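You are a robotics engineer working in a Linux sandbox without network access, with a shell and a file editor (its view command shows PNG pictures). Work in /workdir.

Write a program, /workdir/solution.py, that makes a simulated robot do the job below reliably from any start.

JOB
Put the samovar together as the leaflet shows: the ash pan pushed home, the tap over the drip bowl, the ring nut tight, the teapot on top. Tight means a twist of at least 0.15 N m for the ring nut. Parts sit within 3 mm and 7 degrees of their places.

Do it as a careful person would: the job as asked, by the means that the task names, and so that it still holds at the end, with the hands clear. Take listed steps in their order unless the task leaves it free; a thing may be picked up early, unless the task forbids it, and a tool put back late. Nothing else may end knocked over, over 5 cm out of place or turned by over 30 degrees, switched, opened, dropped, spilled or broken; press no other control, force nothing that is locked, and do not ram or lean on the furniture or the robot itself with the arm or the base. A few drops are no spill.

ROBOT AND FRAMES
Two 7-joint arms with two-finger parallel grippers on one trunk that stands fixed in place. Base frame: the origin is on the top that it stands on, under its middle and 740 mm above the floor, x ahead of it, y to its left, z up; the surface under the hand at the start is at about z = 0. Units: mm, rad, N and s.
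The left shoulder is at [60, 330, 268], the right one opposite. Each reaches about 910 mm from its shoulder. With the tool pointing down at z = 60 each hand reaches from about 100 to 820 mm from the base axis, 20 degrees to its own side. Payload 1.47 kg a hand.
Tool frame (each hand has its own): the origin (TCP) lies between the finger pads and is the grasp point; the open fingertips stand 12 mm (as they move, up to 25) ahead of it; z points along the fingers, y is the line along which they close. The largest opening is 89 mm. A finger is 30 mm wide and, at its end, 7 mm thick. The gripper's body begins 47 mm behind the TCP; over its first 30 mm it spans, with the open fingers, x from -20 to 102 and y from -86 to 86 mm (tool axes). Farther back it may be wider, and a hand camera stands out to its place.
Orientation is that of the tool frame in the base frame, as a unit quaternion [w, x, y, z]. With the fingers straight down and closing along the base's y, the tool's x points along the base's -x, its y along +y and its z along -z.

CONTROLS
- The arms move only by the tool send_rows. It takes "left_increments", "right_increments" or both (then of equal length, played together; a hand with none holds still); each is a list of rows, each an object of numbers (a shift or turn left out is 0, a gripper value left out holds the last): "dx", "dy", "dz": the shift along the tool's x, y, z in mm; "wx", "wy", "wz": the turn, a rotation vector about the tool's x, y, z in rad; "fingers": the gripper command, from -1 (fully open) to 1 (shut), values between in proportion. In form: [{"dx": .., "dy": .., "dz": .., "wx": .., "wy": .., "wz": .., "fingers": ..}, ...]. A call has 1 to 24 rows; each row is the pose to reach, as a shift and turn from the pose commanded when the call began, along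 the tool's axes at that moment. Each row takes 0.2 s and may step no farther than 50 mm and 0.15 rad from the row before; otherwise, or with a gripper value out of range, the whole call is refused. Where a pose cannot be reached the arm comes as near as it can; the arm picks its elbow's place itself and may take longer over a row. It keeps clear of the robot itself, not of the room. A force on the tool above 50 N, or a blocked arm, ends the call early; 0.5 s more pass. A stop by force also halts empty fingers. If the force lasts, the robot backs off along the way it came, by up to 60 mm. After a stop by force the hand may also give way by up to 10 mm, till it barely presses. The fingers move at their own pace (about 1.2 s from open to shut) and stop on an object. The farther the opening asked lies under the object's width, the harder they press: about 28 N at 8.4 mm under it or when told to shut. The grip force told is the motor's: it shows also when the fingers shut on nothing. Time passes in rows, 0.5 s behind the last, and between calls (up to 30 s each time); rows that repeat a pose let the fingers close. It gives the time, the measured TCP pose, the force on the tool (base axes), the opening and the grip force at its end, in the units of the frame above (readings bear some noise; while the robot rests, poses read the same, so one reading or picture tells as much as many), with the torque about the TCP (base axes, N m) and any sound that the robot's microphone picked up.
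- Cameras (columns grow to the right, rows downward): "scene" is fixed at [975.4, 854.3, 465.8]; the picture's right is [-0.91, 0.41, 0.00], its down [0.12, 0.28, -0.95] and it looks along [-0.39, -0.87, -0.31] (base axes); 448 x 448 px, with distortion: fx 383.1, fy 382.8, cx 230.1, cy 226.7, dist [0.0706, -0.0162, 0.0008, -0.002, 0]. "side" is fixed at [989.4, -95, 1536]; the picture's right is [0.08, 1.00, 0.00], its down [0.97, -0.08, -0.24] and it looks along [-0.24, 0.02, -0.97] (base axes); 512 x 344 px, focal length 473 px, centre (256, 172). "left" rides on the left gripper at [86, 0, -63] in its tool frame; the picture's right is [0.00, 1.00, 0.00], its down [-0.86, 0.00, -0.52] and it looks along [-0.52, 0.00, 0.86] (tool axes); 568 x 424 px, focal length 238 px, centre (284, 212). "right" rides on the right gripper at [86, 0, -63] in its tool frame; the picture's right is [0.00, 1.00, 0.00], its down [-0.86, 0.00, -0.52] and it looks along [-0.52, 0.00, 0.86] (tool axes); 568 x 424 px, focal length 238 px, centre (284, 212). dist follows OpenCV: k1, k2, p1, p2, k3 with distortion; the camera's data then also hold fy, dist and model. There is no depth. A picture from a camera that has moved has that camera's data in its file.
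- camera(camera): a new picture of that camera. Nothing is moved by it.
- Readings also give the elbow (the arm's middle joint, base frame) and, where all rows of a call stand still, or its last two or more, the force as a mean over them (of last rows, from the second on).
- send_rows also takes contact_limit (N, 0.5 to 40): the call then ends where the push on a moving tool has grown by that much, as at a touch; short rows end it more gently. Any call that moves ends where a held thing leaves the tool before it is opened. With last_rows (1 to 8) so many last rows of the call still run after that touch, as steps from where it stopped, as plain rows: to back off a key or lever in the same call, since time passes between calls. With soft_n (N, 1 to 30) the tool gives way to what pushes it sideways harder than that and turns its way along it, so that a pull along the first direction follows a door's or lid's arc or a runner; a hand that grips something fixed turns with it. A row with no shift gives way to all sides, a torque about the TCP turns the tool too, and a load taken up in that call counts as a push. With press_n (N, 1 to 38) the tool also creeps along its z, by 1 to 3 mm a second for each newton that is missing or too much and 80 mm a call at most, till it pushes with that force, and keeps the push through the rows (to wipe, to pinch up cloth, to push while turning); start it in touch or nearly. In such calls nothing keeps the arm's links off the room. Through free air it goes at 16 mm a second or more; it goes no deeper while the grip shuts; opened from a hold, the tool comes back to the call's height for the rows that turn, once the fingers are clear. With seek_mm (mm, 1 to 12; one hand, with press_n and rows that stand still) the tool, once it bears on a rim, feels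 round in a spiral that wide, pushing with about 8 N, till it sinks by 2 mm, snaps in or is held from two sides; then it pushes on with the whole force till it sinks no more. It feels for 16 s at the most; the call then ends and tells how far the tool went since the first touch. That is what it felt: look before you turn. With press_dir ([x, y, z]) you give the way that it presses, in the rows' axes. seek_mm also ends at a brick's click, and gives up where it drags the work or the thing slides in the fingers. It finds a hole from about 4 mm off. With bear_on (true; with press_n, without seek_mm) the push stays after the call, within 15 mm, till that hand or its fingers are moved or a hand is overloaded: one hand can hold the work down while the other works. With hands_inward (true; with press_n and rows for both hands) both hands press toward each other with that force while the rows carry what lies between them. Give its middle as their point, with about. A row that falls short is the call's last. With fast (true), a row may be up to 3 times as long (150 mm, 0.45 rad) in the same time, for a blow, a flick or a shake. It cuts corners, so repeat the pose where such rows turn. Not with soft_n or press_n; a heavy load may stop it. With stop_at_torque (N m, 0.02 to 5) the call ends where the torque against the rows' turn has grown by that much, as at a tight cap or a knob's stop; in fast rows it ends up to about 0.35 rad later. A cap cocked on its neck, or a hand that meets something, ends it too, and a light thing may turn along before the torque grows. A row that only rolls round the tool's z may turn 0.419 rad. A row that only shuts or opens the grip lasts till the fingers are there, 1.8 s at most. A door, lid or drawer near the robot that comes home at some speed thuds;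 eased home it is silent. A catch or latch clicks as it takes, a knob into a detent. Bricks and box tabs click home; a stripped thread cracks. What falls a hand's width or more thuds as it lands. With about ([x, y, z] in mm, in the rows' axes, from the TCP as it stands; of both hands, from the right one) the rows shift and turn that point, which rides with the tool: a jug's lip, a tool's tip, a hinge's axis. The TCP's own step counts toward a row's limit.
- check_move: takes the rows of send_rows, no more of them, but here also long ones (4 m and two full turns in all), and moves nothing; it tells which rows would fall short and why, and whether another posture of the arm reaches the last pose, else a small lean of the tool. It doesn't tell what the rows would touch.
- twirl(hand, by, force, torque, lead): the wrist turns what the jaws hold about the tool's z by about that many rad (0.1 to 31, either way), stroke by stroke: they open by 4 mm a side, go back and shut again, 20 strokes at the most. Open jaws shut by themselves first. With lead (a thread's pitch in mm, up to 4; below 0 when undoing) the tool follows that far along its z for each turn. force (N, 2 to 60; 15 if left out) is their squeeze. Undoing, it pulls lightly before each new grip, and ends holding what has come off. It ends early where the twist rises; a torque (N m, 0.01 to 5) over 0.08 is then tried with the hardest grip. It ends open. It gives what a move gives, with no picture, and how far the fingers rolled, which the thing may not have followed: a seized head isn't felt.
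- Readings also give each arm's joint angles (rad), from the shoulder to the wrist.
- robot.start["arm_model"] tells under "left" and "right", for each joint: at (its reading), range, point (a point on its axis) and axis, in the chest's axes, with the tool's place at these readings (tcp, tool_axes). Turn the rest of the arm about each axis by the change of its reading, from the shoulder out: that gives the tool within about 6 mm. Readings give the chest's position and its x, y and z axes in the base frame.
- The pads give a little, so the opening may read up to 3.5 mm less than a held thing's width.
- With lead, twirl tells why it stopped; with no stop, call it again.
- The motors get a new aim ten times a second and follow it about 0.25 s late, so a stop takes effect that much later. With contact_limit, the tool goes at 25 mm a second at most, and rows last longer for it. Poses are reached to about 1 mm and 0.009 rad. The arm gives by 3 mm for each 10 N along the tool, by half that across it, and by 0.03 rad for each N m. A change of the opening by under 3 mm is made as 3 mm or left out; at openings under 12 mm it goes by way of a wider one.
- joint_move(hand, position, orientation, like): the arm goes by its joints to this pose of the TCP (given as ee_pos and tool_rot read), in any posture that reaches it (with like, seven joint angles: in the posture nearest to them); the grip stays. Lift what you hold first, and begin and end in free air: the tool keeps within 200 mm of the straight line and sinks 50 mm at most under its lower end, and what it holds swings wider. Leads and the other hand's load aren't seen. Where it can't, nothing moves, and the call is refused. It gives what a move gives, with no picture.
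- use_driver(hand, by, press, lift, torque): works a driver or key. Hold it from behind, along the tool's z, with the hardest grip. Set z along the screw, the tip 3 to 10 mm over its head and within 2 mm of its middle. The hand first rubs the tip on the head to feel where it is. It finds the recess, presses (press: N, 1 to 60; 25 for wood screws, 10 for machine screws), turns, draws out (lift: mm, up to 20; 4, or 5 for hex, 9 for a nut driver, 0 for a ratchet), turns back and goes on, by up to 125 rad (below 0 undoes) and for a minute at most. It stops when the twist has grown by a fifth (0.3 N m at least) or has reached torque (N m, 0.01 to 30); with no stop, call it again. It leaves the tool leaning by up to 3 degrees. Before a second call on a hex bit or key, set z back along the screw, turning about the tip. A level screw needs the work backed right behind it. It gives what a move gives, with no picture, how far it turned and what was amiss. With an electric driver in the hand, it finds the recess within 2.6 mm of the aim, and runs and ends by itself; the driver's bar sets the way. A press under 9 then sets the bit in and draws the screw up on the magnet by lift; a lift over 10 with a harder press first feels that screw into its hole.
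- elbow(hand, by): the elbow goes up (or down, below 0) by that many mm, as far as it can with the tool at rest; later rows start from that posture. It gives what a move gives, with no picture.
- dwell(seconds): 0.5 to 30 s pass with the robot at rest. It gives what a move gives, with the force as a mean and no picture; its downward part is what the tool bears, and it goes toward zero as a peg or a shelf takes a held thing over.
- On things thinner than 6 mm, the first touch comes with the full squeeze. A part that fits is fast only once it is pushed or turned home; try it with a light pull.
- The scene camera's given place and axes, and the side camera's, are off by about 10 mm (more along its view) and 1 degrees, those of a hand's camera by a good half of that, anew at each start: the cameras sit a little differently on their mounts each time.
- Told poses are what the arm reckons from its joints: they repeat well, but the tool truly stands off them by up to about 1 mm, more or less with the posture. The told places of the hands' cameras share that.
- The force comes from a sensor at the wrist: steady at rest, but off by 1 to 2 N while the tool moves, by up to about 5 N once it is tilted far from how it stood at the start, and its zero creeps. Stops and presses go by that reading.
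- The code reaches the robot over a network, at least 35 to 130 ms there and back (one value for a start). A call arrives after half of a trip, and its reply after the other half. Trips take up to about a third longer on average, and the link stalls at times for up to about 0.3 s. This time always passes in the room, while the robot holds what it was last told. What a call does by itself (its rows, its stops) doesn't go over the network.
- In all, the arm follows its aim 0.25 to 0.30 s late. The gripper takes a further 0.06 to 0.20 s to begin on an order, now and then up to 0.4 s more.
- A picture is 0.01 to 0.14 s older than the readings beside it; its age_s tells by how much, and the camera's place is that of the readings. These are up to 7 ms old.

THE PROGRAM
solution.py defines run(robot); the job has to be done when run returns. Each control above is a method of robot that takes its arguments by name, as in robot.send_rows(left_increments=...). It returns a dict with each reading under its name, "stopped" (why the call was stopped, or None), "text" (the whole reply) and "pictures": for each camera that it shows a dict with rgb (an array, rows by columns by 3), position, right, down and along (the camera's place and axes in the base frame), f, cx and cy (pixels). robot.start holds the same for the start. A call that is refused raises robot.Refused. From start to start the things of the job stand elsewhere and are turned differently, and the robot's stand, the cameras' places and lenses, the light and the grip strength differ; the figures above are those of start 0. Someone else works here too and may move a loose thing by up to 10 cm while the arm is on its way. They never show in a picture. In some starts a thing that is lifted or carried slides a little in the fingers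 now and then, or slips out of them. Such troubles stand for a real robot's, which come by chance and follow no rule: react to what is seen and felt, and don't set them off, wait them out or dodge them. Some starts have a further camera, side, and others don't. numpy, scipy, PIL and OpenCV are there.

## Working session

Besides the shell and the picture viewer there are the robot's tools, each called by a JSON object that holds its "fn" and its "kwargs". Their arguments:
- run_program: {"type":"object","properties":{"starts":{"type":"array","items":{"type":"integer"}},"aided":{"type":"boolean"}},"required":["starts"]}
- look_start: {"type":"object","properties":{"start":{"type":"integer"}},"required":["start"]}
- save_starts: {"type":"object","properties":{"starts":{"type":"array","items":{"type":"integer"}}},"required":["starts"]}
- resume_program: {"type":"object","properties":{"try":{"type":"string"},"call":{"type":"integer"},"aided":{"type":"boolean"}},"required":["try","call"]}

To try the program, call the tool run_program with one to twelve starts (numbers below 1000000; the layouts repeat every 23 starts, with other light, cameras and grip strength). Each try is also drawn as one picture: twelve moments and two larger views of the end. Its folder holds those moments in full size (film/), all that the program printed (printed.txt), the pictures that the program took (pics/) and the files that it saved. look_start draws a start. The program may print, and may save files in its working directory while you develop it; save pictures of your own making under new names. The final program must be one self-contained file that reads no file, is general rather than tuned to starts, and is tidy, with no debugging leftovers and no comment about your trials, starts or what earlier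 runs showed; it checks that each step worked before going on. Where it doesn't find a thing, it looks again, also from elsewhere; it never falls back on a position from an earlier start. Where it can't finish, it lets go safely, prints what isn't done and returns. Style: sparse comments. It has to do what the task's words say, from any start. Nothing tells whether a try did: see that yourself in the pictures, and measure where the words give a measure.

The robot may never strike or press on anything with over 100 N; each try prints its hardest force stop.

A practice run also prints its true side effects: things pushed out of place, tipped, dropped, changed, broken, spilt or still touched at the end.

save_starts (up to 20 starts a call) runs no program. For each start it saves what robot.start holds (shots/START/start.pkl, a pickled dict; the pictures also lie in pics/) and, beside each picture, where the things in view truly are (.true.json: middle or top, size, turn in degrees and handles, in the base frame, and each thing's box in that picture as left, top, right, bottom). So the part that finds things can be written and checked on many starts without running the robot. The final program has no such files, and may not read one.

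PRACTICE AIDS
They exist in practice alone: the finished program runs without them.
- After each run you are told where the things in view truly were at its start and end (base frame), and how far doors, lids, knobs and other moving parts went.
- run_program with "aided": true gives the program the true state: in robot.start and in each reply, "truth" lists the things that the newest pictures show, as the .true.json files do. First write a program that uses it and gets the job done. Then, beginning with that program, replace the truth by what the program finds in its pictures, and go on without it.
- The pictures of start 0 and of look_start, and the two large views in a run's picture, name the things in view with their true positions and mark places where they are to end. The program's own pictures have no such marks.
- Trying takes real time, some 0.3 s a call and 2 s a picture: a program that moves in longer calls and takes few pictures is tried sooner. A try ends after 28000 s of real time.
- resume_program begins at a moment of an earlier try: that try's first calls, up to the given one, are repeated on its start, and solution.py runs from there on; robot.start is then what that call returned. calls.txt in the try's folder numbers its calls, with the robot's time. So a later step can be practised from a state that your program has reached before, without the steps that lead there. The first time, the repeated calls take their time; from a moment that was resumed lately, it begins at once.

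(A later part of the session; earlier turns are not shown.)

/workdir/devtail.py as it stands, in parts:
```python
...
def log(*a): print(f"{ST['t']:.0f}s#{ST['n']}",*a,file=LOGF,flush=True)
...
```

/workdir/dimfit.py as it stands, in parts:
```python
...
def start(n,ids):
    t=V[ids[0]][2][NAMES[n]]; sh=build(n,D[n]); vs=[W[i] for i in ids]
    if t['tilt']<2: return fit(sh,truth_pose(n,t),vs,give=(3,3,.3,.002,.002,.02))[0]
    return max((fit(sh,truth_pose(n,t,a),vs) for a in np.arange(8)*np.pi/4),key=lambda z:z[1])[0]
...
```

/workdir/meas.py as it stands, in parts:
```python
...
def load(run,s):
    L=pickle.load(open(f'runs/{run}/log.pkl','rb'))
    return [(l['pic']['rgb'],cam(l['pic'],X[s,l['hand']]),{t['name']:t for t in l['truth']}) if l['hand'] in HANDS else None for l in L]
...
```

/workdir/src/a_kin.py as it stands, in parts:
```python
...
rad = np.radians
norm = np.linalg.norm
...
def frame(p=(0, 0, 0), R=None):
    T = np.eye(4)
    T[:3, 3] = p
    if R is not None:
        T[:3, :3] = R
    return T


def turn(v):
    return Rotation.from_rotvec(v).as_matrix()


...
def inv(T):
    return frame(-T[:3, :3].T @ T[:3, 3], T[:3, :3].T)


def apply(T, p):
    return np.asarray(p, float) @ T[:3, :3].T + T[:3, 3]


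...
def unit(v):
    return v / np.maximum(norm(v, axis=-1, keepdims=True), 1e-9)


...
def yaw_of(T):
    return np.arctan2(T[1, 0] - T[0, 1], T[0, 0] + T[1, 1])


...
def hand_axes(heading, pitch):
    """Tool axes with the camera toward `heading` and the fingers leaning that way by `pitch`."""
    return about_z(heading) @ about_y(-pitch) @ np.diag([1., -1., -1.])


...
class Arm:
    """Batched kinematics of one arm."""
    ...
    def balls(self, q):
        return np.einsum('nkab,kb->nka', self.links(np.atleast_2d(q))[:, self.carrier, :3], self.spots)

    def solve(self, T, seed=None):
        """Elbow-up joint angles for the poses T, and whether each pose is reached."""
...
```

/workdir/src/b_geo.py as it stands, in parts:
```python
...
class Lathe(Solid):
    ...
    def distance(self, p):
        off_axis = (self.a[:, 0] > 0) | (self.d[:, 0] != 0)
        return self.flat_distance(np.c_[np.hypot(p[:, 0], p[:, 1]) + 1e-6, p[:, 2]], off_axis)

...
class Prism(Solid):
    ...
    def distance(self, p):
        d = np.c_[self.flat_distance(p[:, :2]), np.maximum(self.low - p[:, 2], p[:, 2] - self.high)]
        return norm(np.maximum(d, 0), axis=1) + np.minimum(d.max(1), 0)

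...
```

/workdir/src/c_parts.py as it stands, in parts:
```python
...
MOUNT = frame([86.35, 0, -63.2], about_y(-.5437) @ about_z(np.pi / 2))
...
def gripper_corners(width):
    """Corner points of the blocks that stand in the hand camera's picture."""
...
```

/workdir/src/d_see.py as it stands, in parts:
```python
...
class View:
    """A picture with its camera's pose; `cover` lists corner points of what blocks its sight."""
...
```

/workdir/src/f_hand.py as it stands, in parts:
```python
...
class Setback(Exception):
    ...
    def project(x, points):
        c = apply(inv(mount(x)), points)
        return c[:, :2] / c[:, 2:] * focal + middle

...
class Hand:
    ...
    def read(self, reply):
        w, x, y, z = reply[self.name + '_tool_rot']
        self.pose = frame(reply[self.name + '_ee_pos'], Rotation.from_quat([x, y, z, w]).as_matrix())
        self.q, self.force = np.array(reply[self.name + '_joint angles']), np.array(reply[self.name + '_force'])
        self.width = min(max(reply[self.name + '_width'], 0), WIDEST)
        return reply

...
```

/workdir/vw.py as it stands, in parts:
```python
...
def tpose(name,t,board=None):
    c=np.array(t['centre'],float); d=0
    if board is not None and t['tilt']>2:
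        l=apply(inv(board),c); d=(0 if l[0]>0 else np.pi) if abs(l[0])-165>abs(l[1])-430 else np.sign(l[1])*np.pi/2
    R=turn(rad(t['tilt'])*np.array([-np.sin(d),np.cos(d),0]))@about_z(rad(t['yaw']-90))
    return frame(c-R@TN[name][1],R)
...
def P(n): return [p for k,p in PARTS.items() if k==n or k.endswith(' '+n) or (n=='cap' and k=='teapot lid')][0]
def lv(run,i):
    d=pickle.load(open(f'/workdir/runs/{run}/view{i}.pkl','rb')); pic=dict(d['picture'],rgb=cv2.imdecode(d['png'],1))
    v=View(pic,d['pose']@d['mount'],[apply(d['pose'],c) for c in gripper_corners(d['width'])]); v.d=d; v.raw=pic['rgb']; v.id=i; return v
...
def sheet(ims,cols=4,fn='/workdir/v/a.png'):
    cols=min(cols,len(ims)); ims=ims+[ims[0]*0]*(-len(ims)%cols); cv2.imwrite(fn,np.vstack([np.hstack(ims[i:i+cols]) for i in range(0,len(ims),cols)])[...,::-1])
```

View /workdir/v/a.png

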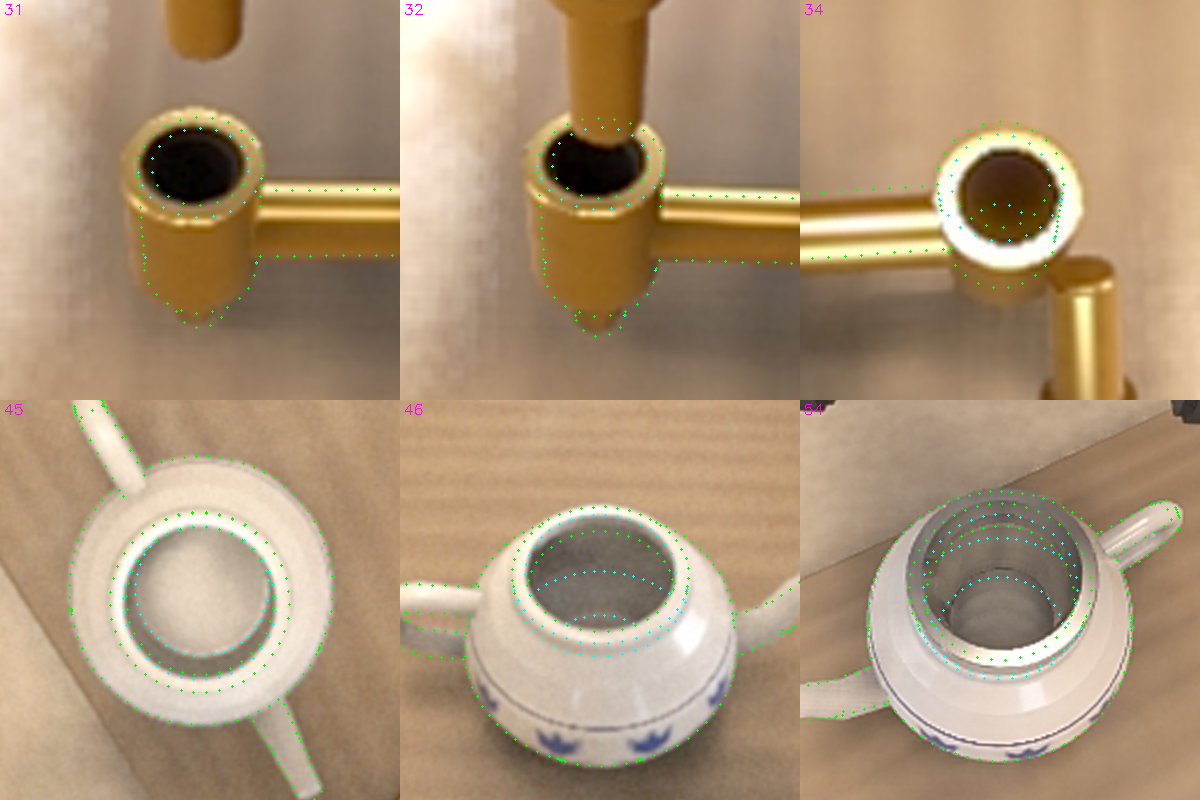

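```bash
cd /workdir && cat > t.py <<'E'
exec(open('vw.py').read())
S=pickle.load(open('shots/4/start.pkl','rb')); arm=Arm(S['arm_model']['right'],frame(S['chest position']))
leaf=P('leaflet'); v=lv('006_start4',36); L=v.d['poses']['leaflet']; print(L[:3,3],np.degrees(yaw_of(L)))
target=apply(v.d['poses']['ring nut'],(0,0,9))
for dist in 130+1.3*P('nut').shape.radius+np.array([0,60]):
  for h in range(0,360,30):
    for p in (-12,3,18,45,60,72):
        R=hand_axes(rad(h),rad(p)); s=R@unit(MOUNT[:3,:3]@[0,-.15,1]); T=frame(target-dist*s-R@MOUNT[:3,3],R)
        if norm(T[:3,3]-[648,-500,78])<40:
            q,ok=arm.solve(T); b=arm.balls(q)[0]; print(h,p,T[:3,3],ok,q.round(2).tolist(),leaf.shape.distance(apply(inv(L),b),np.full(len(b),300.))-arm.radii); print(b[:6])
q,ok=arm.solve(v.d['pose']); b=arm.balls(q)[0]; print('before',q.round(2).tolist(),leaf.shape.distance(apply(inv(L),b),np.full(len(b),300.))-arm.radii)
E
python3 t.py; grep -n "#149" runs/006_start4/log.txt | cut -c1-420; grep -n "#14[5-7] " runs/006_start4/log.txt | cut -c1-120; ls runs/006_start4/film runs/006_start4/pics | head -30 | tr '\n' ' '
```

```text
[ 235.  -323.     0.5] -3.0000000000000004
90 18 [ 647.  -471.8  104.8] [ True] [[-0.36, 0.66, 0.03, 1.48, 0.31, 1.13, -2.06]] [ 82.5  89.3 102.7 114.4 129.9 181.4 205.7 216.9 240.  236.  228.  242.  246.  252. ]
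[[ 111.5 -349.3  339.3]
 [ 145.8 -362.1  386.8]
 [ 181.9 -375.4  420.2]
 [ 222.7 -390.1  443.7]
 [ 266.6 -406.   468.2]
 [ 314.8 -423.4  497.9]]
90 45 [ 647.  -504.5   73.5] [ True] [[-0.57, 1.02, 0.06, 1.05, 0.61, 1.54, -2.26]] [ 58.6  42.8  41.1  43.7  55.  116.2 160.9 193.2 236.7 236.  228.  242.  246.  252. ]
[[ 124.7 -371.1  315.2]
 [ 167.8 -398.5  346.6]
 [ 208.4 -423.7  364.4]
 [ 250.2 -448.9  371. ]
 [ 295.1 -475.9  377.4]
 [ 336.4 -502.3  410.3]]
90 60 [ 647.  -515.4   50.6] [False] [[-0.67, 1.44, 0.21, 0.5, 0.64, 1.84, -2.17]] [ 40.4  -2.5 -38.5 -33.7  -9.7  43.5 112.3 164.9 218.7 236.  228.  242.  246.  252. ]
[[ 130.  -385.4  279.7]
 [ 176.6 -422.4  287.5]
 [ 217.7 -452.3  284.3]
 [ 257.3 -478.4  270.7]
 [ 299.6 -506.1  255.6]
 [ 330.1 -538.9  293.6]]
before [[-0.22, 0.49, 0.0, 1.72, 0.06, 0.92, -1.3]] [ 95.6 110.4 128.4 143.  160.2 202.8 213.5 212.2 228.1 236.  228.  242.  246.  252. ]
181:221s#149    r joint   at [ 648.1 -500.6   78.2] F [ 0.2  0.6 -0.2] w 24.1 0.0  qerr 0.08 stopped (right hand): the arm was blocked (upper arm on something outside); the commanded pose is now the measured one
182:221s#149 SETBACK inspect the arm was stopped on its way
183:221s#149 mount crown (real 596 cpu 13)
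184:221s#149 inspect crown right (real 596 cpu 14)
176:216s#145    r joint   at [ 416.5 -278.1  331.6] F [-0.2  0.5  0. ] w 24.1 0.0  qerr 0.03 
177:216s#146    fit tank lid [34, 35] m=0.09 [ 437.6 -291.4  182.2] err [ 54.2 108.7 175.2] tilt 5.0/171 yaw -44.5
178:216s#146 mount ring nut (real 581 cpu 13)
179:216s#146 inspect ring nut right (real 582 cpu 13)
180:218s#147    r joint   at [ 634.  -445.4  114.4] F [0.1 0.2 0.4] w 24.1 0.0  qerr 0.00 
runs/006_start4/film: 00_0s.png 01_25s.png 02_44s.png 03_68s.png 04_86s.png 05_111s.png 06_132s.png 07_167s.png 08_202s.png 09_256s.png 10_304s.png 11_364s.png  runs/006_start4/pics: 000_left.json 000_left.png 000_right.json 000_right.png 000_scene.json 000_scene.png 000_side.json 000_side.png 002_left.json 002_left.png 005_right.json 005_right.png 007_left.json 007_left.png 011_left.json 
```

View /workdir/runs/006_start4/film.png

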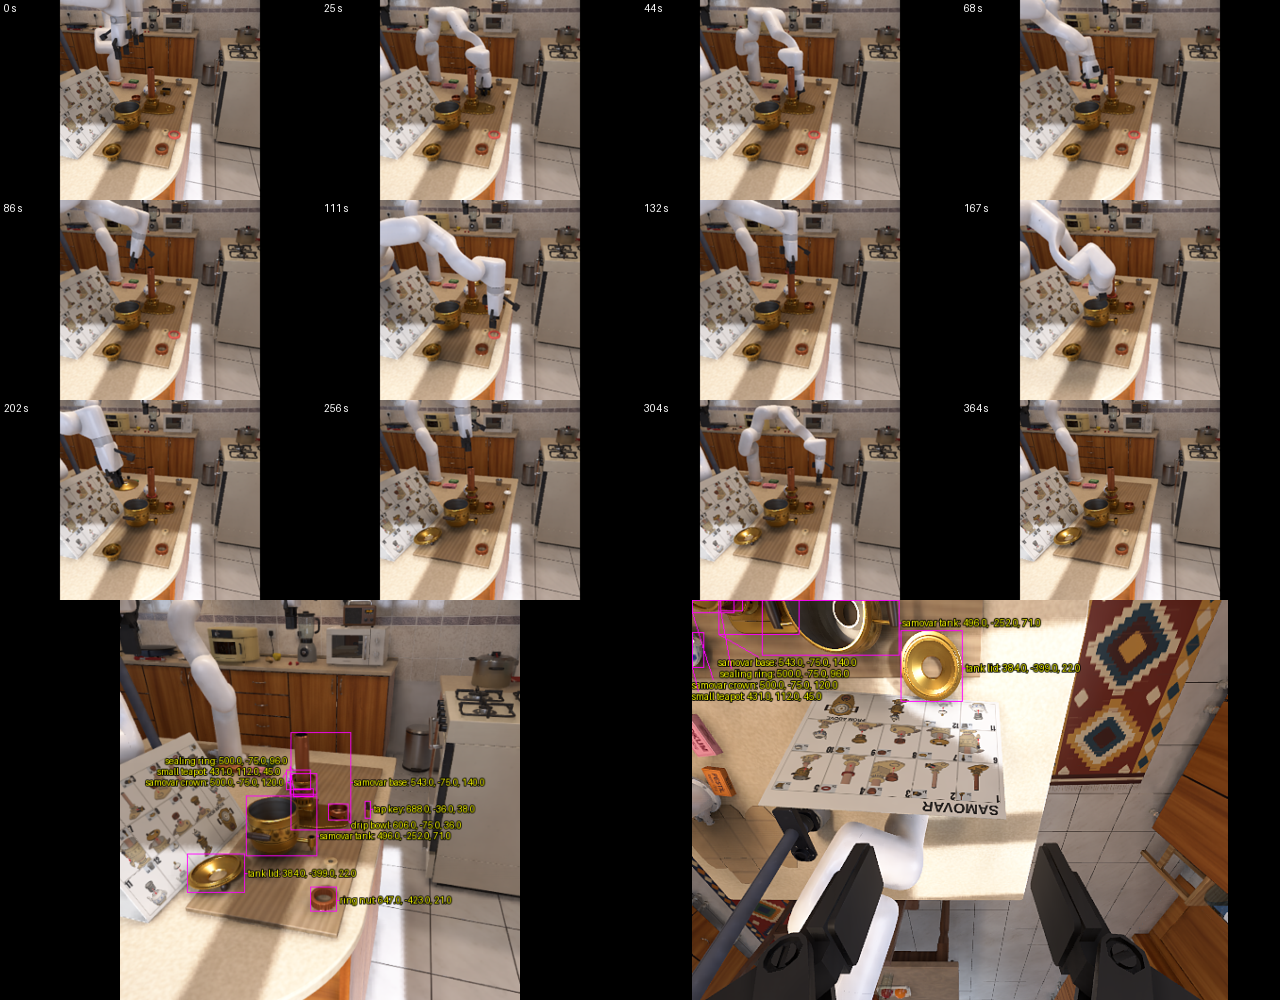

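```bash
cd /workdir && cat > t.py <<'E'
exec(open('vw.py').read())
S,X=pickle.load(open('fing.pkl','rb'))
ims=[]
for s in (0,12):
  L=[l for l in pickle.load(open(f'runs/005_start{s}/log.pkl','rb')) if l['tag']=='cal' and l['hand']=='right']
  t=[t for l in L for t in l['truth'] if 'leaf' in t['name']][0]; T=tpose('leaflet',t)
  for l in (L[0],L[3],L[6]) if s==0 else (L[1],L[2],L[6]):
    p=l['pic']; u,_,w=np.linalg.svd(np.c_[p['right'],p['down'],p['along']]); x=X[s,'right']
    v=View(p,frame(p['position'],u@w)@frame(x[:3],turn(x[3:6]/100))); im=p['rgb'].copy()
    for xx,c in ((-96,(255,0,0)),(-48,(0,255,0)),(0,(0,0,255))):
        for y in np.linspace(-210,210,22):
            for q,cc in (((xx,y,265),c),((96,y,0),(255,0,255)),((-96,y,0),(255,255,0))):
                if apply(v.back,apply(T,q))[2]>10: cv2.circle(im,tuple(int(a) for a in v.project(apply(T,q))),2,cc,-1)
    ims.append(cv2.resize(im,None,fx=.8,fy=.8,interpolation=cv2.INTER_AREA))
sheet(ims,3)
E
python3 t.py
```

```text
Traceback (most recent call last):
  File "/workdir/t.py", line 7, in <module>
    for l in (L[0],L[3],L[6]) if s==0 else (L[1],L[2],L[6]):
                        ~^^^
IndexError: list index out of range
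```

View /workdir/v/a.png

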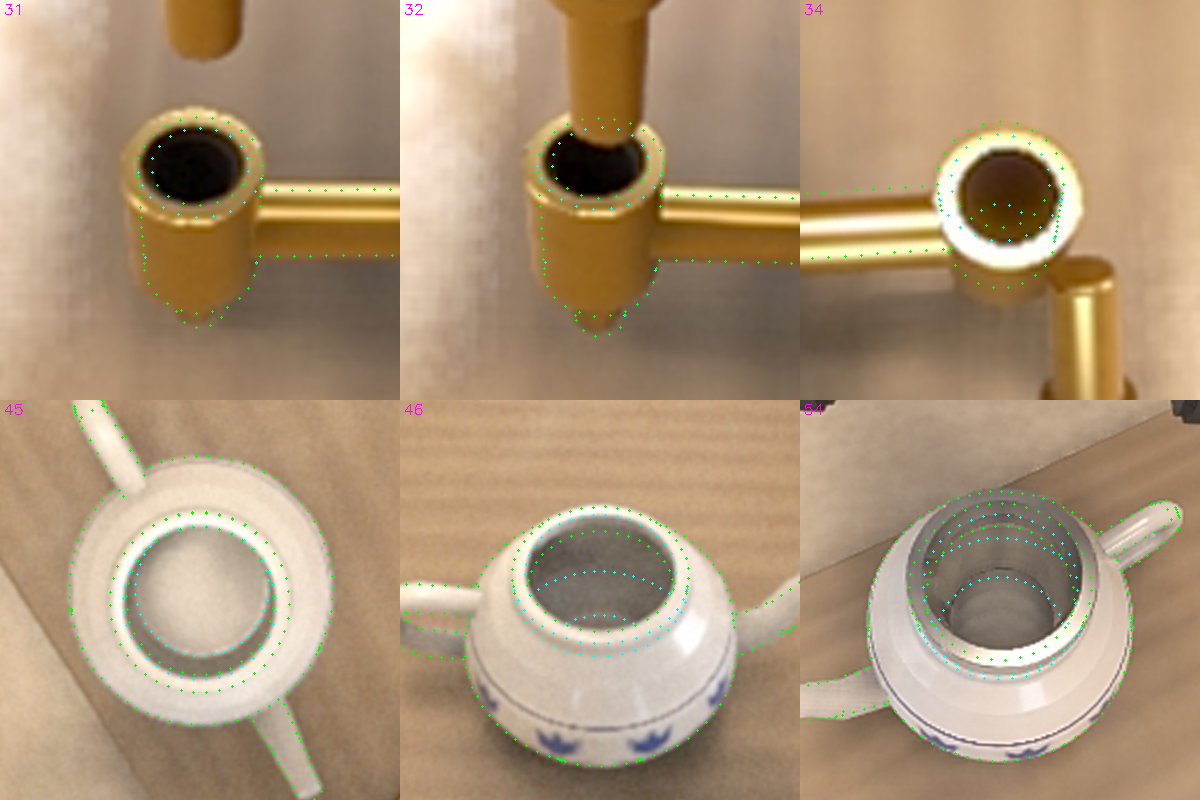

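```bash
cd /workdir && sed -i 's/(L\[0\],L\[3\],L\[6\]) if s==0 else (L\[1\],L\[2\],L\[6\])/(L[0],L[-1]) if s==0 else (L[1],L[2])/; s/sheet(ims,3)/sheet(ims,2)/' t.py && python3 t.py && echo ok
```

```text
ok
```

View /workdir/v/a.png

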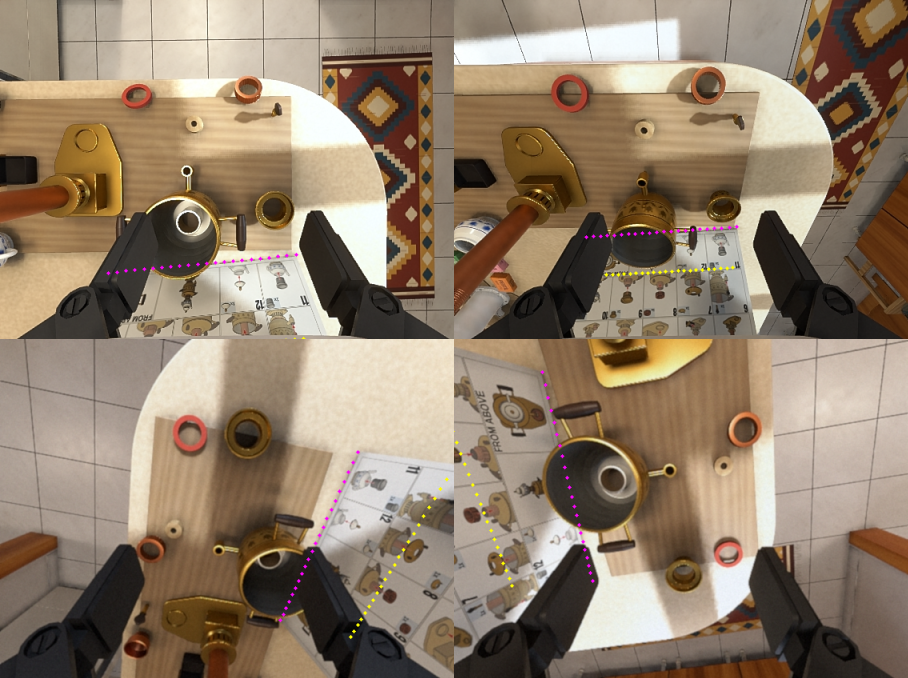

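```bash
cd /workdir && cat > t.py <<'E'
exec(open('vw.py').read())
S,X=pickle.load(open('fing.pkl','rb')); x=X[0,'right']; T=tpose('leaflet',dict(centre=[284,-315,133],yaw=95,tilt=0)); ims=[];vs=[]
for k in ('005','012','009','014'):
    p=json.load(open(f'runs/003_start0/pics/{k}_right.json')); p['rgb']=cv2.imread(f'runs/003_start0/pics/{k}_right.png')[...,::-1].copy()
    u,_,w=np.linalg.svd(np.c_[p['right'],p['down'],p['along']]); told=frame(p['position'],u@w)
    v=View(p,told@frame(x[:3],turn(x[3:6]/100)),[apply(told@inv(MOUNT),c) for c in gripper_corners(88.7)]); im=p['rgb'].copy(); vs.append(v)
    for xx,c in ((-96,(255,0,0)),(-48,(0,255,0)),(0,(0,0,255))):
        for y in np.linspace(-210,210,22):
            for q,cc in (((xx,y,265),c),((96,y,0),(255,0,255))):
                if apply(v.back,apply(T,q))[2]>10: cv2.circle(im,tuple(int(a) for a in v.project(apply(T,q))),2,cc,-1)
    ims.append(cv2.resize(im,None,fx=.8,fy=.8,interpolation=cv2.INTER_AREA))
sheet(ims[:2],2)
E
python3 t.py
```

```text
(no output)
```

View /workdir/v/a.png

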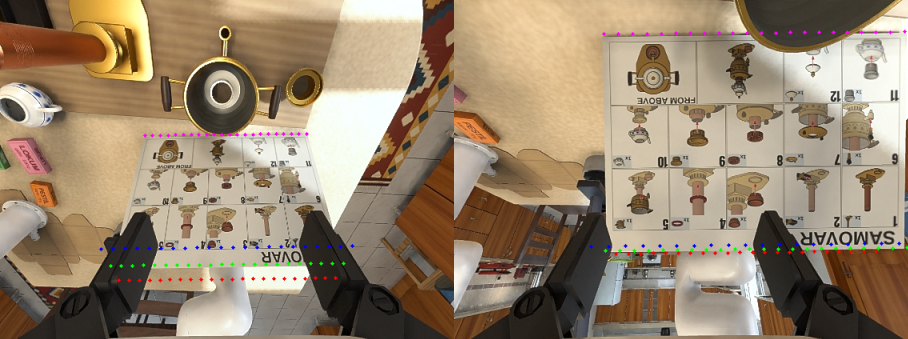

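```bash
cd /workdir; ls; ls src runs; wc -l src/*.py *.py; cat mk.sh; cat src/a_kin.py src/b_geo.py
```

```text
__pycache__
ba2.py
ba_mounts.pkl
ba_test.py
d4
d5
dev.py
devtail.py
dimfit.py
e1.py
e2.py
fing.pkl
fing_fit.py
kin_test.py
lg.sh
lib0.py
meas.py
mk.sh
mont.py
o1.txt
o2.txt
offl.py
pics
plan_test.py
runs
shapes0.py
shots
show2.py
solution.py
src
start0
t.py
t1.py
truth_all.txt
v
vw.py
zoom.py
runs:
003_start0
004_start17
005_start0
005_start12
005_start21
005_start7
006_start13
006_start4

src:
a_kin.py
b_geo.py
c_parts.py
d_see.py
e_plan.py
f_hand.py
h_job.py
   160 src/a_kin.py
   192 src/b_geo.py
   170 src/c_parts.py
    97 src/d_see.py
   168 src/e_plan.py
   119 src/f_hand.py
   191 src/h_job.py
    36 ba2.py
    46 ba_test.py
    55 dev.py
    70 devtail.py
    48 dimfit.py
    23 e1.py
    40 e2.py
    91 fing_fit.py
    21 kin_test.py
    55 lib0.py
    29 meas.py
    10 mont.py
    15 offl.py
    26 plan_test.py
    42 shapes0.py
     6 show2.py
  1183 solution.py
    12 t.py
    16 t1.py
    27 vw.py
    12 zoom.py
  2960 total
#!/bin/bash
cd /workdir; cat src/[a-z]_*.py "$@" > solution.py; python3 -m py_compile solution.py
"""Assemble the samovar in the leaflet's order.

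Parts are found by fitting their outlines to hand-camera pictures, grips and
paths are chosen with a model of the arms and the table, and each part is
lowered by feel and checked before the next one is taken.
"""
from itertools import product

import cv2
import numpy as np
from scipy.optimize import least_squares
from scipy.sparse.csgraph import dijkstra
from scipy.spatial.transform import Rotation

HANDS = ('left', 'right')
UP = np.array([0., 0., 1.])
rad = np.radians
norm = np.linalg.norm


# ---------------------------------------------------------------- frames

def frame(p=(0, 0, 0), R=None):
    T = np.eye(4)
    T[:3, 3] = p
    if R is not None:
        T[:3, :3] = R
    return T


def turn(v):
    return Rotation.from_rotvec(v).as_matrix()


def turn_of(R):
    return Rotation.from_matrix(R).as_rotvec()


def about_z(a):
    return turn([0, 0, a])


def about_y(a):
    return turn([0, a, 0])


def inv(T):
    return frame(-T[:3, :3].T @ T[:3, 3], T[:3, :3].T)


def apply(T, p):
    return np.asarray(p, float) @ T[:3, :3].T + T[:3, 3]


def shifted(T, d):
    T = np.array(T)
    T[..., :3, 3] += d
    return T


def unit(v):
    return v / np.maximum(norm(v, axis=-1, keepdims=True), 1e-9)


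def wrap(a):
    return (a + np.pi) % (2 * np.pi) - np.pi


def yaw_of(T):
    return np.arctan2(T[1, 0] - T[0, 1], T[0, 0] + T[1, 1])


def tilt_of(T):
    return np.arccos(np.clip(T[2, 2], -1, 1))


def upright(p, yaw=0.):
    return frame(p, about_z(yaw))


def hand_axes(heading, pitch):
    """Tool axes with the camera toward `heading` and the fingers leaning that way by `pitch`."""
    return about_z(heading) @ about_y(-pitch) @ np.diag([1., -1., -1.])


def between(A, B, t):
    return frame(A[:3, 3] + t * (B[:3, 3] - A[:3, 3]), A[:3, :3] @ turn(t * turn_of(A[:3, :3].T @ B[:3, :3])))


# ---------------------------------------------------------------- arms

# link, place on the upstretched arm (x, z from the shoulder), radius
ARM_BALLS = [(2, 0, 90, 60), (2, 0, 150, 60), (2, 10, 200, 60), (2, 30, 245, 64), (2, 52, 293, 76), (3, 0, 320, 66),
             (4, -25, 390, 60), (4, -25, 460, 60), (4, -25, 530, 60), (4, -25, 590, 64), (4, -25, 636, 72),
             (5, -101, 620, 58), (5, -101, 675, 54), (5, -101, 722, 48)]


class Arm:
    """Batched kinematics of one arm."""

    def __init__(self, model, chest):
        self.limits = np.array(model['range'])
        self.origin = np.array(model['at'])
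        self.axis = unit(np.array(model['axis']) @ chest[:3, :3].T)
        self.point = apply(chest, model['point'])
        u, _, v = np.linalg.svd(np.array(model['tool_axes']).T)
        self.tool = chest @ frame(model['tcp'], u @ v)
        self.cross = np.array([np.cross(np.eye(3), a) for a in self.axis])
        self.shoulder = self.point[0]
        self.sense = np.sign(self.axis[0, 2])
        straight = self.links(np.zeros((1, 7)))[0]
        self.carrier = [link for link, *_ in ARM_BALLS]
        self.radii = np.array([r for *_, r in ARM_BALLS])
        self.spots = np.array([[*apply(inv(straight[link]), self.shoulder + (x, 0, z)), 1]
                               for link, x, z, _ in ARM_BALLS])

    def links(self, q):
        d = q - self.origin
        M = np.zeros(d.shape + (4, 4))
        M[..., :3, :3] = (np.eye(3) + np.sin(d)[..., None, None] * self.cross
                          + (1 - np.cos(d))[..., None, None] * (self.cross @ self.cross))
        M[..., :3, 3] = self.point - np.einsum('njab,jb->nja', M[..., :3, :3], self.point)
        M[..., 3, 3] = 1
        for j in range(1, 7):
            M[:, j] = M[:, j - 1] @ M[:, j]
        return M

    def pose(self, q):
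        return self.links(np.atleast_2d(q))[:, 6] @ self.tool

    def balls(self, q):
        return np.einsum('nkab,kb->nka', self.links(np.atleast_2d(q))[:, self.carrier, :3], self.spots)

    def solve(self, T, seed=None):
        """Elbow-up joint angles for the poses T, and whether each pose is reached."""
        T = np.asarray(T).reshape(-1, 4, 4)
        if seed is None:
            w = T[:, :3, 3] - 247 * T[:, :3, 2] - self.shoulder
            q = np.tile([0., 0.2, 0., 1.6, 0., 1.2, 0.], (len(T), 1))
            q[:, 0] = self.sense * np.arctan2(w[:, 1], w[:, 0])
            D = self.pose(q)[:, :3, :3].transpose(0, 2, 1) @ T[:, :3, :3]
            q[:, 6] = self.sense * np.arctan2(D[:, 1, 0] - D[:, 0, 1], D[:, 0, 0] + D[:, 1, 1])
        else:
            q = np.array(np.broadcast_to(seed, (len(T), 7)), float)
        ease = np.diag([0, 0, 2., 0, .25, 0, 0])
        for _ in range(22):
            M = self.links(q)
            now = M[:, 6] @ self.tool
            a = np.einsum('njab,jb->nja', M[..., :3, :3], self.axis)
            p = np.einsum('njab,jb->nja', M[..., :3, :3], self.point) + M[..., :3, 3]
            J = np.concatenate([np.cross(a, now[:, None, :3, 3] - p), 200 * a], 2)
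            e = np.c_[T[:, :3, 3] - now[:, :3, 3], 200 * turn_of(T[:, :3, :3] @ now[:, :3, :3].transpose(0, 2, 1))]
            miss = norm(e, axis=1)
            H = J @ J.transpose(0, 2, 1) + ease + (.2 + 15 * miss)[:, None, None] * np.eye(7)
            step = np.linalg.solve(H, J @ e[..., None] - (q @ ease)[..., None])[..., 0]
            q += step / np.maximum(1, abs(step).max(1, keepdims=True) / .5)
            q[:, :6] = np.clip(q[:, :6], self.limits[:6, 0] + .05, self.limits[:6, 1] - .05)
            q[:, 3] = np.maximum(q[:, 3], .5)
        q[:, 6] = wrap(q[:, 6])
        return q, (miss < 1) & (abs(q[:, 6]) < self.limits[6, 1] - .08)


# ---------------------------------------------------------------- solids

class Solid:
    """A counter-clockwise polygon, swept into a body by a subclass and set at `place` in its part."""

    def __init__(self, polygon, place=None, drawn=True):
        self.a = np.array(polygon, float)
        if np.sum(self.a[:, 0] * np.roll(self.a[:, 1], -1) - self.a[:, 1] * np.roll(self.a[:, 0], -1)) < 0:
            self.a = self.a[::-1]
        self.d = np.roll(self.a, -1, 0) - self.a
        self.length = norm(self.d, axis=1)
        self.normal = unit(self.d[:, ::-1] * [1, -1])
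        self.before = np.roll(self.normal, 1, 0)
        self.sharp = (self.normal * self.before).sum(1) < .8
        self.place = np.eye(4) if place is None else place
        self.back = inv(self.place)
        self.drawn = drawn

    def flat_distance(self, p, sides=slice(None)):
        w = p[:, None] - self.a
        t = np.clip((w * self.d).sum(2) / self.length ** 2, 0, 1)
        gap = norm(w - t[..., None] * self.d, axis=2)[:, sides].min(1)
        crosses = (w[..., 1] >= 0) != (w[..., 1] >= self.d[:, 1])
        left = (self.d[:, 0] * w[..., 1] - self.d[:, 1] * w[..., 0]) * self.d[:, 1] > 0
        return np.where((crosses & left).sum(1) % 2, -gap, gap)


def spread(length, step):
    n = max(1, int(round(length / step)))
    return (np.arange(n) + .5) / n


def within(p, bounds, reach):
    return np.maximum(bounds[0] - p, p - bounds[1]).max(-1) < reach


def ring_points(r, z, angle):
    return np.stack(np.broadcast_arrays(r * np.cos(angle), r * np.sin(angle), z), -1)


class Lathe(Solid):
    """The polygon (radius, height) turned about z."""

    def __init__(self, polygon, place=None, drawn=True):
        super().__init__(polygon, place, drawn)
        r, top = self.a.max(0)
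        self.bounds = np.array([[-r, -r, self.a[:, 1].min()], [r, r, top]])

    def distance(self, p):
        off_axis = (self.a[:, 0] > 0) | (self.d[:, 0] != 0)
        return self.flat_distance(np.c_[np.hypot(p[:, 0], p[:, 1]) + 1e-6, p[:, 2]], off_axis)

    def hits(self, p, ray):
        dz = np.where(abs(self.d[:, 1]) < 1e-3, 1e-3, self.d[:, 1])
        k = self.d[:, 0] / dz
        r, dr = self.a[:, 0] + k * (p[:, 2:] - self.a[:, 1]), k * ray[:, 2:]
        a = (ray[:, :2] ** 2).sum(1)[:, None] - dr ** 2 + 1e-9
        b = (p[:, :2] * ray[:, :2]).sum(1)[:, None] - r * dr
        root = b * b - a * ((p[:, :2] ** 2).sum(1)[:, None] - r * r)
        hit = False
        for sign in (-1, 1):
            t = (-b + sign * np.sqrt(abs(root))) / a
            along = (p[:, 2:] + t * ray[:, 2:] - self.a[:, 1]) / dz
            hit = hit | (root > 0) & (t > 0) & (t < 1) & (along >= 0) & (along <= 1)
        return hit.any(1)

    def outline(self, eye, step):
        """Points, tangents, outward normals and silhouette flags of the edges seen from the eye."""
        reach, toward = np.hypot(eye[0], eye[1]) + 1e-6, np.arctan2(eye[1], eye[0])
        for (r, z), d, n, m, sharp, size in zip(self.a, self.d, self.normal, self.before, self.sharp, self.length):
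            if r > 0:
                angle = 2 * np.pi * spread(2 * np.pi * r, step)
                out = reach * np.cos(angle - toward) - r
                rim = (n[0] * out + n[1] * (eye[2] - z) > 0) != (m[0] * out + m[1] * (eye[2] - z) > 0)
                angle, rim = angle[rim | sharp], rim[rim | sharp]
                yield (ring_points(r, z, angle), ring_points(1, 0, angle + np.pi / 2),
                       ring_points(*unit(n + m), angle), rim)
            if n[0] > .05 and size > step / 2 and abs(cos := (r - n[1] * (eye[2] - z) / n[0]) / reach) < 1:
                t = spread(size, step)
                for angle in toward + np.arccos(cos) * np.array([[-1], [1]]) * np.ones(len(t)):
                    yield (ring_points(r + t * d[0], z + t * d[1], angle), ring_points(*d / size, angle),
                           ring_points(*n, angle), t > 0)

    def surface(self, step):
        for (r, z), d, n, size in zip(self.a, self.d, self.normal, self.length):
            for t in spread(size, step) if r > 0 or d[0] else ():
                angle = 2 * np.pi * spread(2 * np.pi * (r + t * d[0]), step)
                yield ring_points(r + t * d[0], z + t * d[1], angle), ring_points(*n, angle)


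class Prism(Solid):
    """The polygon (x, y) drawn up from z = low to z = high."""

    def __init__(self, polygon, low, high, place=None, drawn=True):
        super().__init__(polygon, place, drawn)
        self.low, self.high = low, high
        self.bounds = np.array([[*self.a.min(0), low], [*self.a.max(0), high]])

    def distance(self, p):
        d = np.c_[self.flat_distance(p[:, :2]), np.maximum(self.low - p[:, 2], p[:, 2] - self.high)]
        return norm(np.maximum(d, 0), axis=1) + np.minimum(d.max(1), 0)

    def hits(self, p, ray):
        n = np.r_[np.c_[self.normal, 0 * self.length], [UP, -UP]]
        room = np.r_[(self.normal * self.a).sum(1), self.high, -self.low] - p @ n.T
        rate = ray @ n.T + 1e-9
        t = room / rate
        return np.where(rate < 0, t, 0).max(1) < np.minimum(np.where(rate > 0, t, 1).min(1), 1)

    def outline(self, eye, step):
        for a, d, n, m, sharp, size in zip(self.a, self.d, self.normal, self.before, self.sharp, self.length):
            faces = n @ (eye[:2] - a) > 0
            t = spread(size, step)[:, None]
            for z, up in ((self.low, -1), (self.high, 1)) if size > step / 2 else ():
                yield (np.c_[a + t * d, z + 0 * t], np.r_[d / size, 0] + 0 * t, np.r_[n, up] * .7 + 0 * t,
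                       np.full(len(t), faces != (up * (eye[2] - z) > 0)))
            rim = faces != (m @ (eye[:2] - a) > 0)
            if (sharp or rim) and self.high - self.low > step / 2:
                t = spread(self.high - self.low, step)[:, None]
                yield (np.c_[a + 0 * t, self.low + t * (self.high - self.low)], UP + 0 * t,
                       np.r_[unit(n + m), 0] + 0 * t, np.full(len(t), rim))

    def surface(self, step):
        for a, d, n, size in zip(self.a, self.d, self.normal, self.length):
            t = spread(size, step)[:, None]
            for z in self.low + (self.high - self.low) * spread(self.high - self.low, step):
                yield np.c_[a + t * d, z + 0 * t], np.r_[n, 0] + 0 * t
        low, span = self.a.min(0), np.ptp(self.a, axis=0)
        grid = np.stack(np.meshgrid(spread(span[0], step), spread(span[1], step)), -1).reshape(-1, 2) * span + low
        grid = grid[self.flat_distance(grid) < 0]
        for z, up in ((self.low, -UP), (self.high, UP)):
            yield np.c_[grid, np.full(len(grid), z)], np.tile(up, (len(grid), 1))


def box(x0, x1, y0, y1, z0, z1, drawn=True):
    return Prism([(x0, y0), (x1, y0), (x1, y1), (x0, y1)], z0, z1, drawn=drawn)


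def tube(inner, outer, low, high, x=0, y=0, drawn=True):
    return Lathe([(inner, low), (outer, low), (outer, high), (inner, high)], frame([x, y, 0]), drawn)


def rod(a, b, r0, r1=None, drawn=True):
    """A round bar; only its long sides count as edges."""
    d = np.subtract(b, a, dtype=float)
    place = frame(a, Rotation.align_vectors([d], [UP])[0].as_matrix())
    bar = Lathe([(0, 0), (r0, 0), (r1 or r0, norm(d)), (0, norm(d))], place, drawn)
    bar.sharp[:] = False
    return bar


class Shape:
    """Solids in one frame, each with the name of its material."""

    def __init__(self, step=5, **by_material):
        self.solids = [s for group in by_material.values() for s in group]
        skin = [(apply(s.place, p), n @ s.place[:3, :3].T, np.full(len(p), name))
                for name, group in by_material.items() for s in group for p, n in s.surface(step)]
        self.skin, self.facing, self.material = map(np.concatenate, zip(*skin))
        self.bounds = np.array([self.skin.min(0) - 3, self.skin.max(0) + 3])
        self.centre = self.bounds.mean(0)
        self.radius = norm(self.skin - self.centre, axis=1).max() + 3

    def distance(self, p, reach):
        """The signed distance of each point, or its reach where it lies farther off."""
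        found = np.array(reach, float)
        for s in self.solids:
            q = apply(s.back, p)
            near = within(q, s.bounds, found.clip(0))
            if near.any():
                found[near] = np.minimum(found[near], s.distance(q[near]))
        return found

    def hides(self, p, eye):
        hidden = np.zeros(len(p), bool)
        ray = eye - p
        t = np.clip(((self.centre - p) * ray).sum(1) / (ray * ray).sum(1), 0, 1)
        near = norm(p + t[:, None] * ray - self.centre, axis=1) < self.radius
        for s in self.solids if near.any() else ():
            q = apply(s.back, p[near])
            hidden[near] |= s.hits(q, apply(s.back, eye) - q)
        return hidden

    def outline(self, eye, step):
        """The edge points that the shape itself doesn't hide, with tangents and weights."""
        found = [(apply(s.place, p), t @ s.place[:3, :3].T, n @ s.place[:3, :3].T, rim)
                 for s in self.solids if s.drawn for p, t, n, rim in s.outline(apply(s.back, eye), step)]
        p, t, n, rim = map(np.concatenate, zip(*found))
        seen = ~self.hides(p + .4 * n, eye)
        return p[seen], t[seen], np.where(rim[seen], 1, .6)
```

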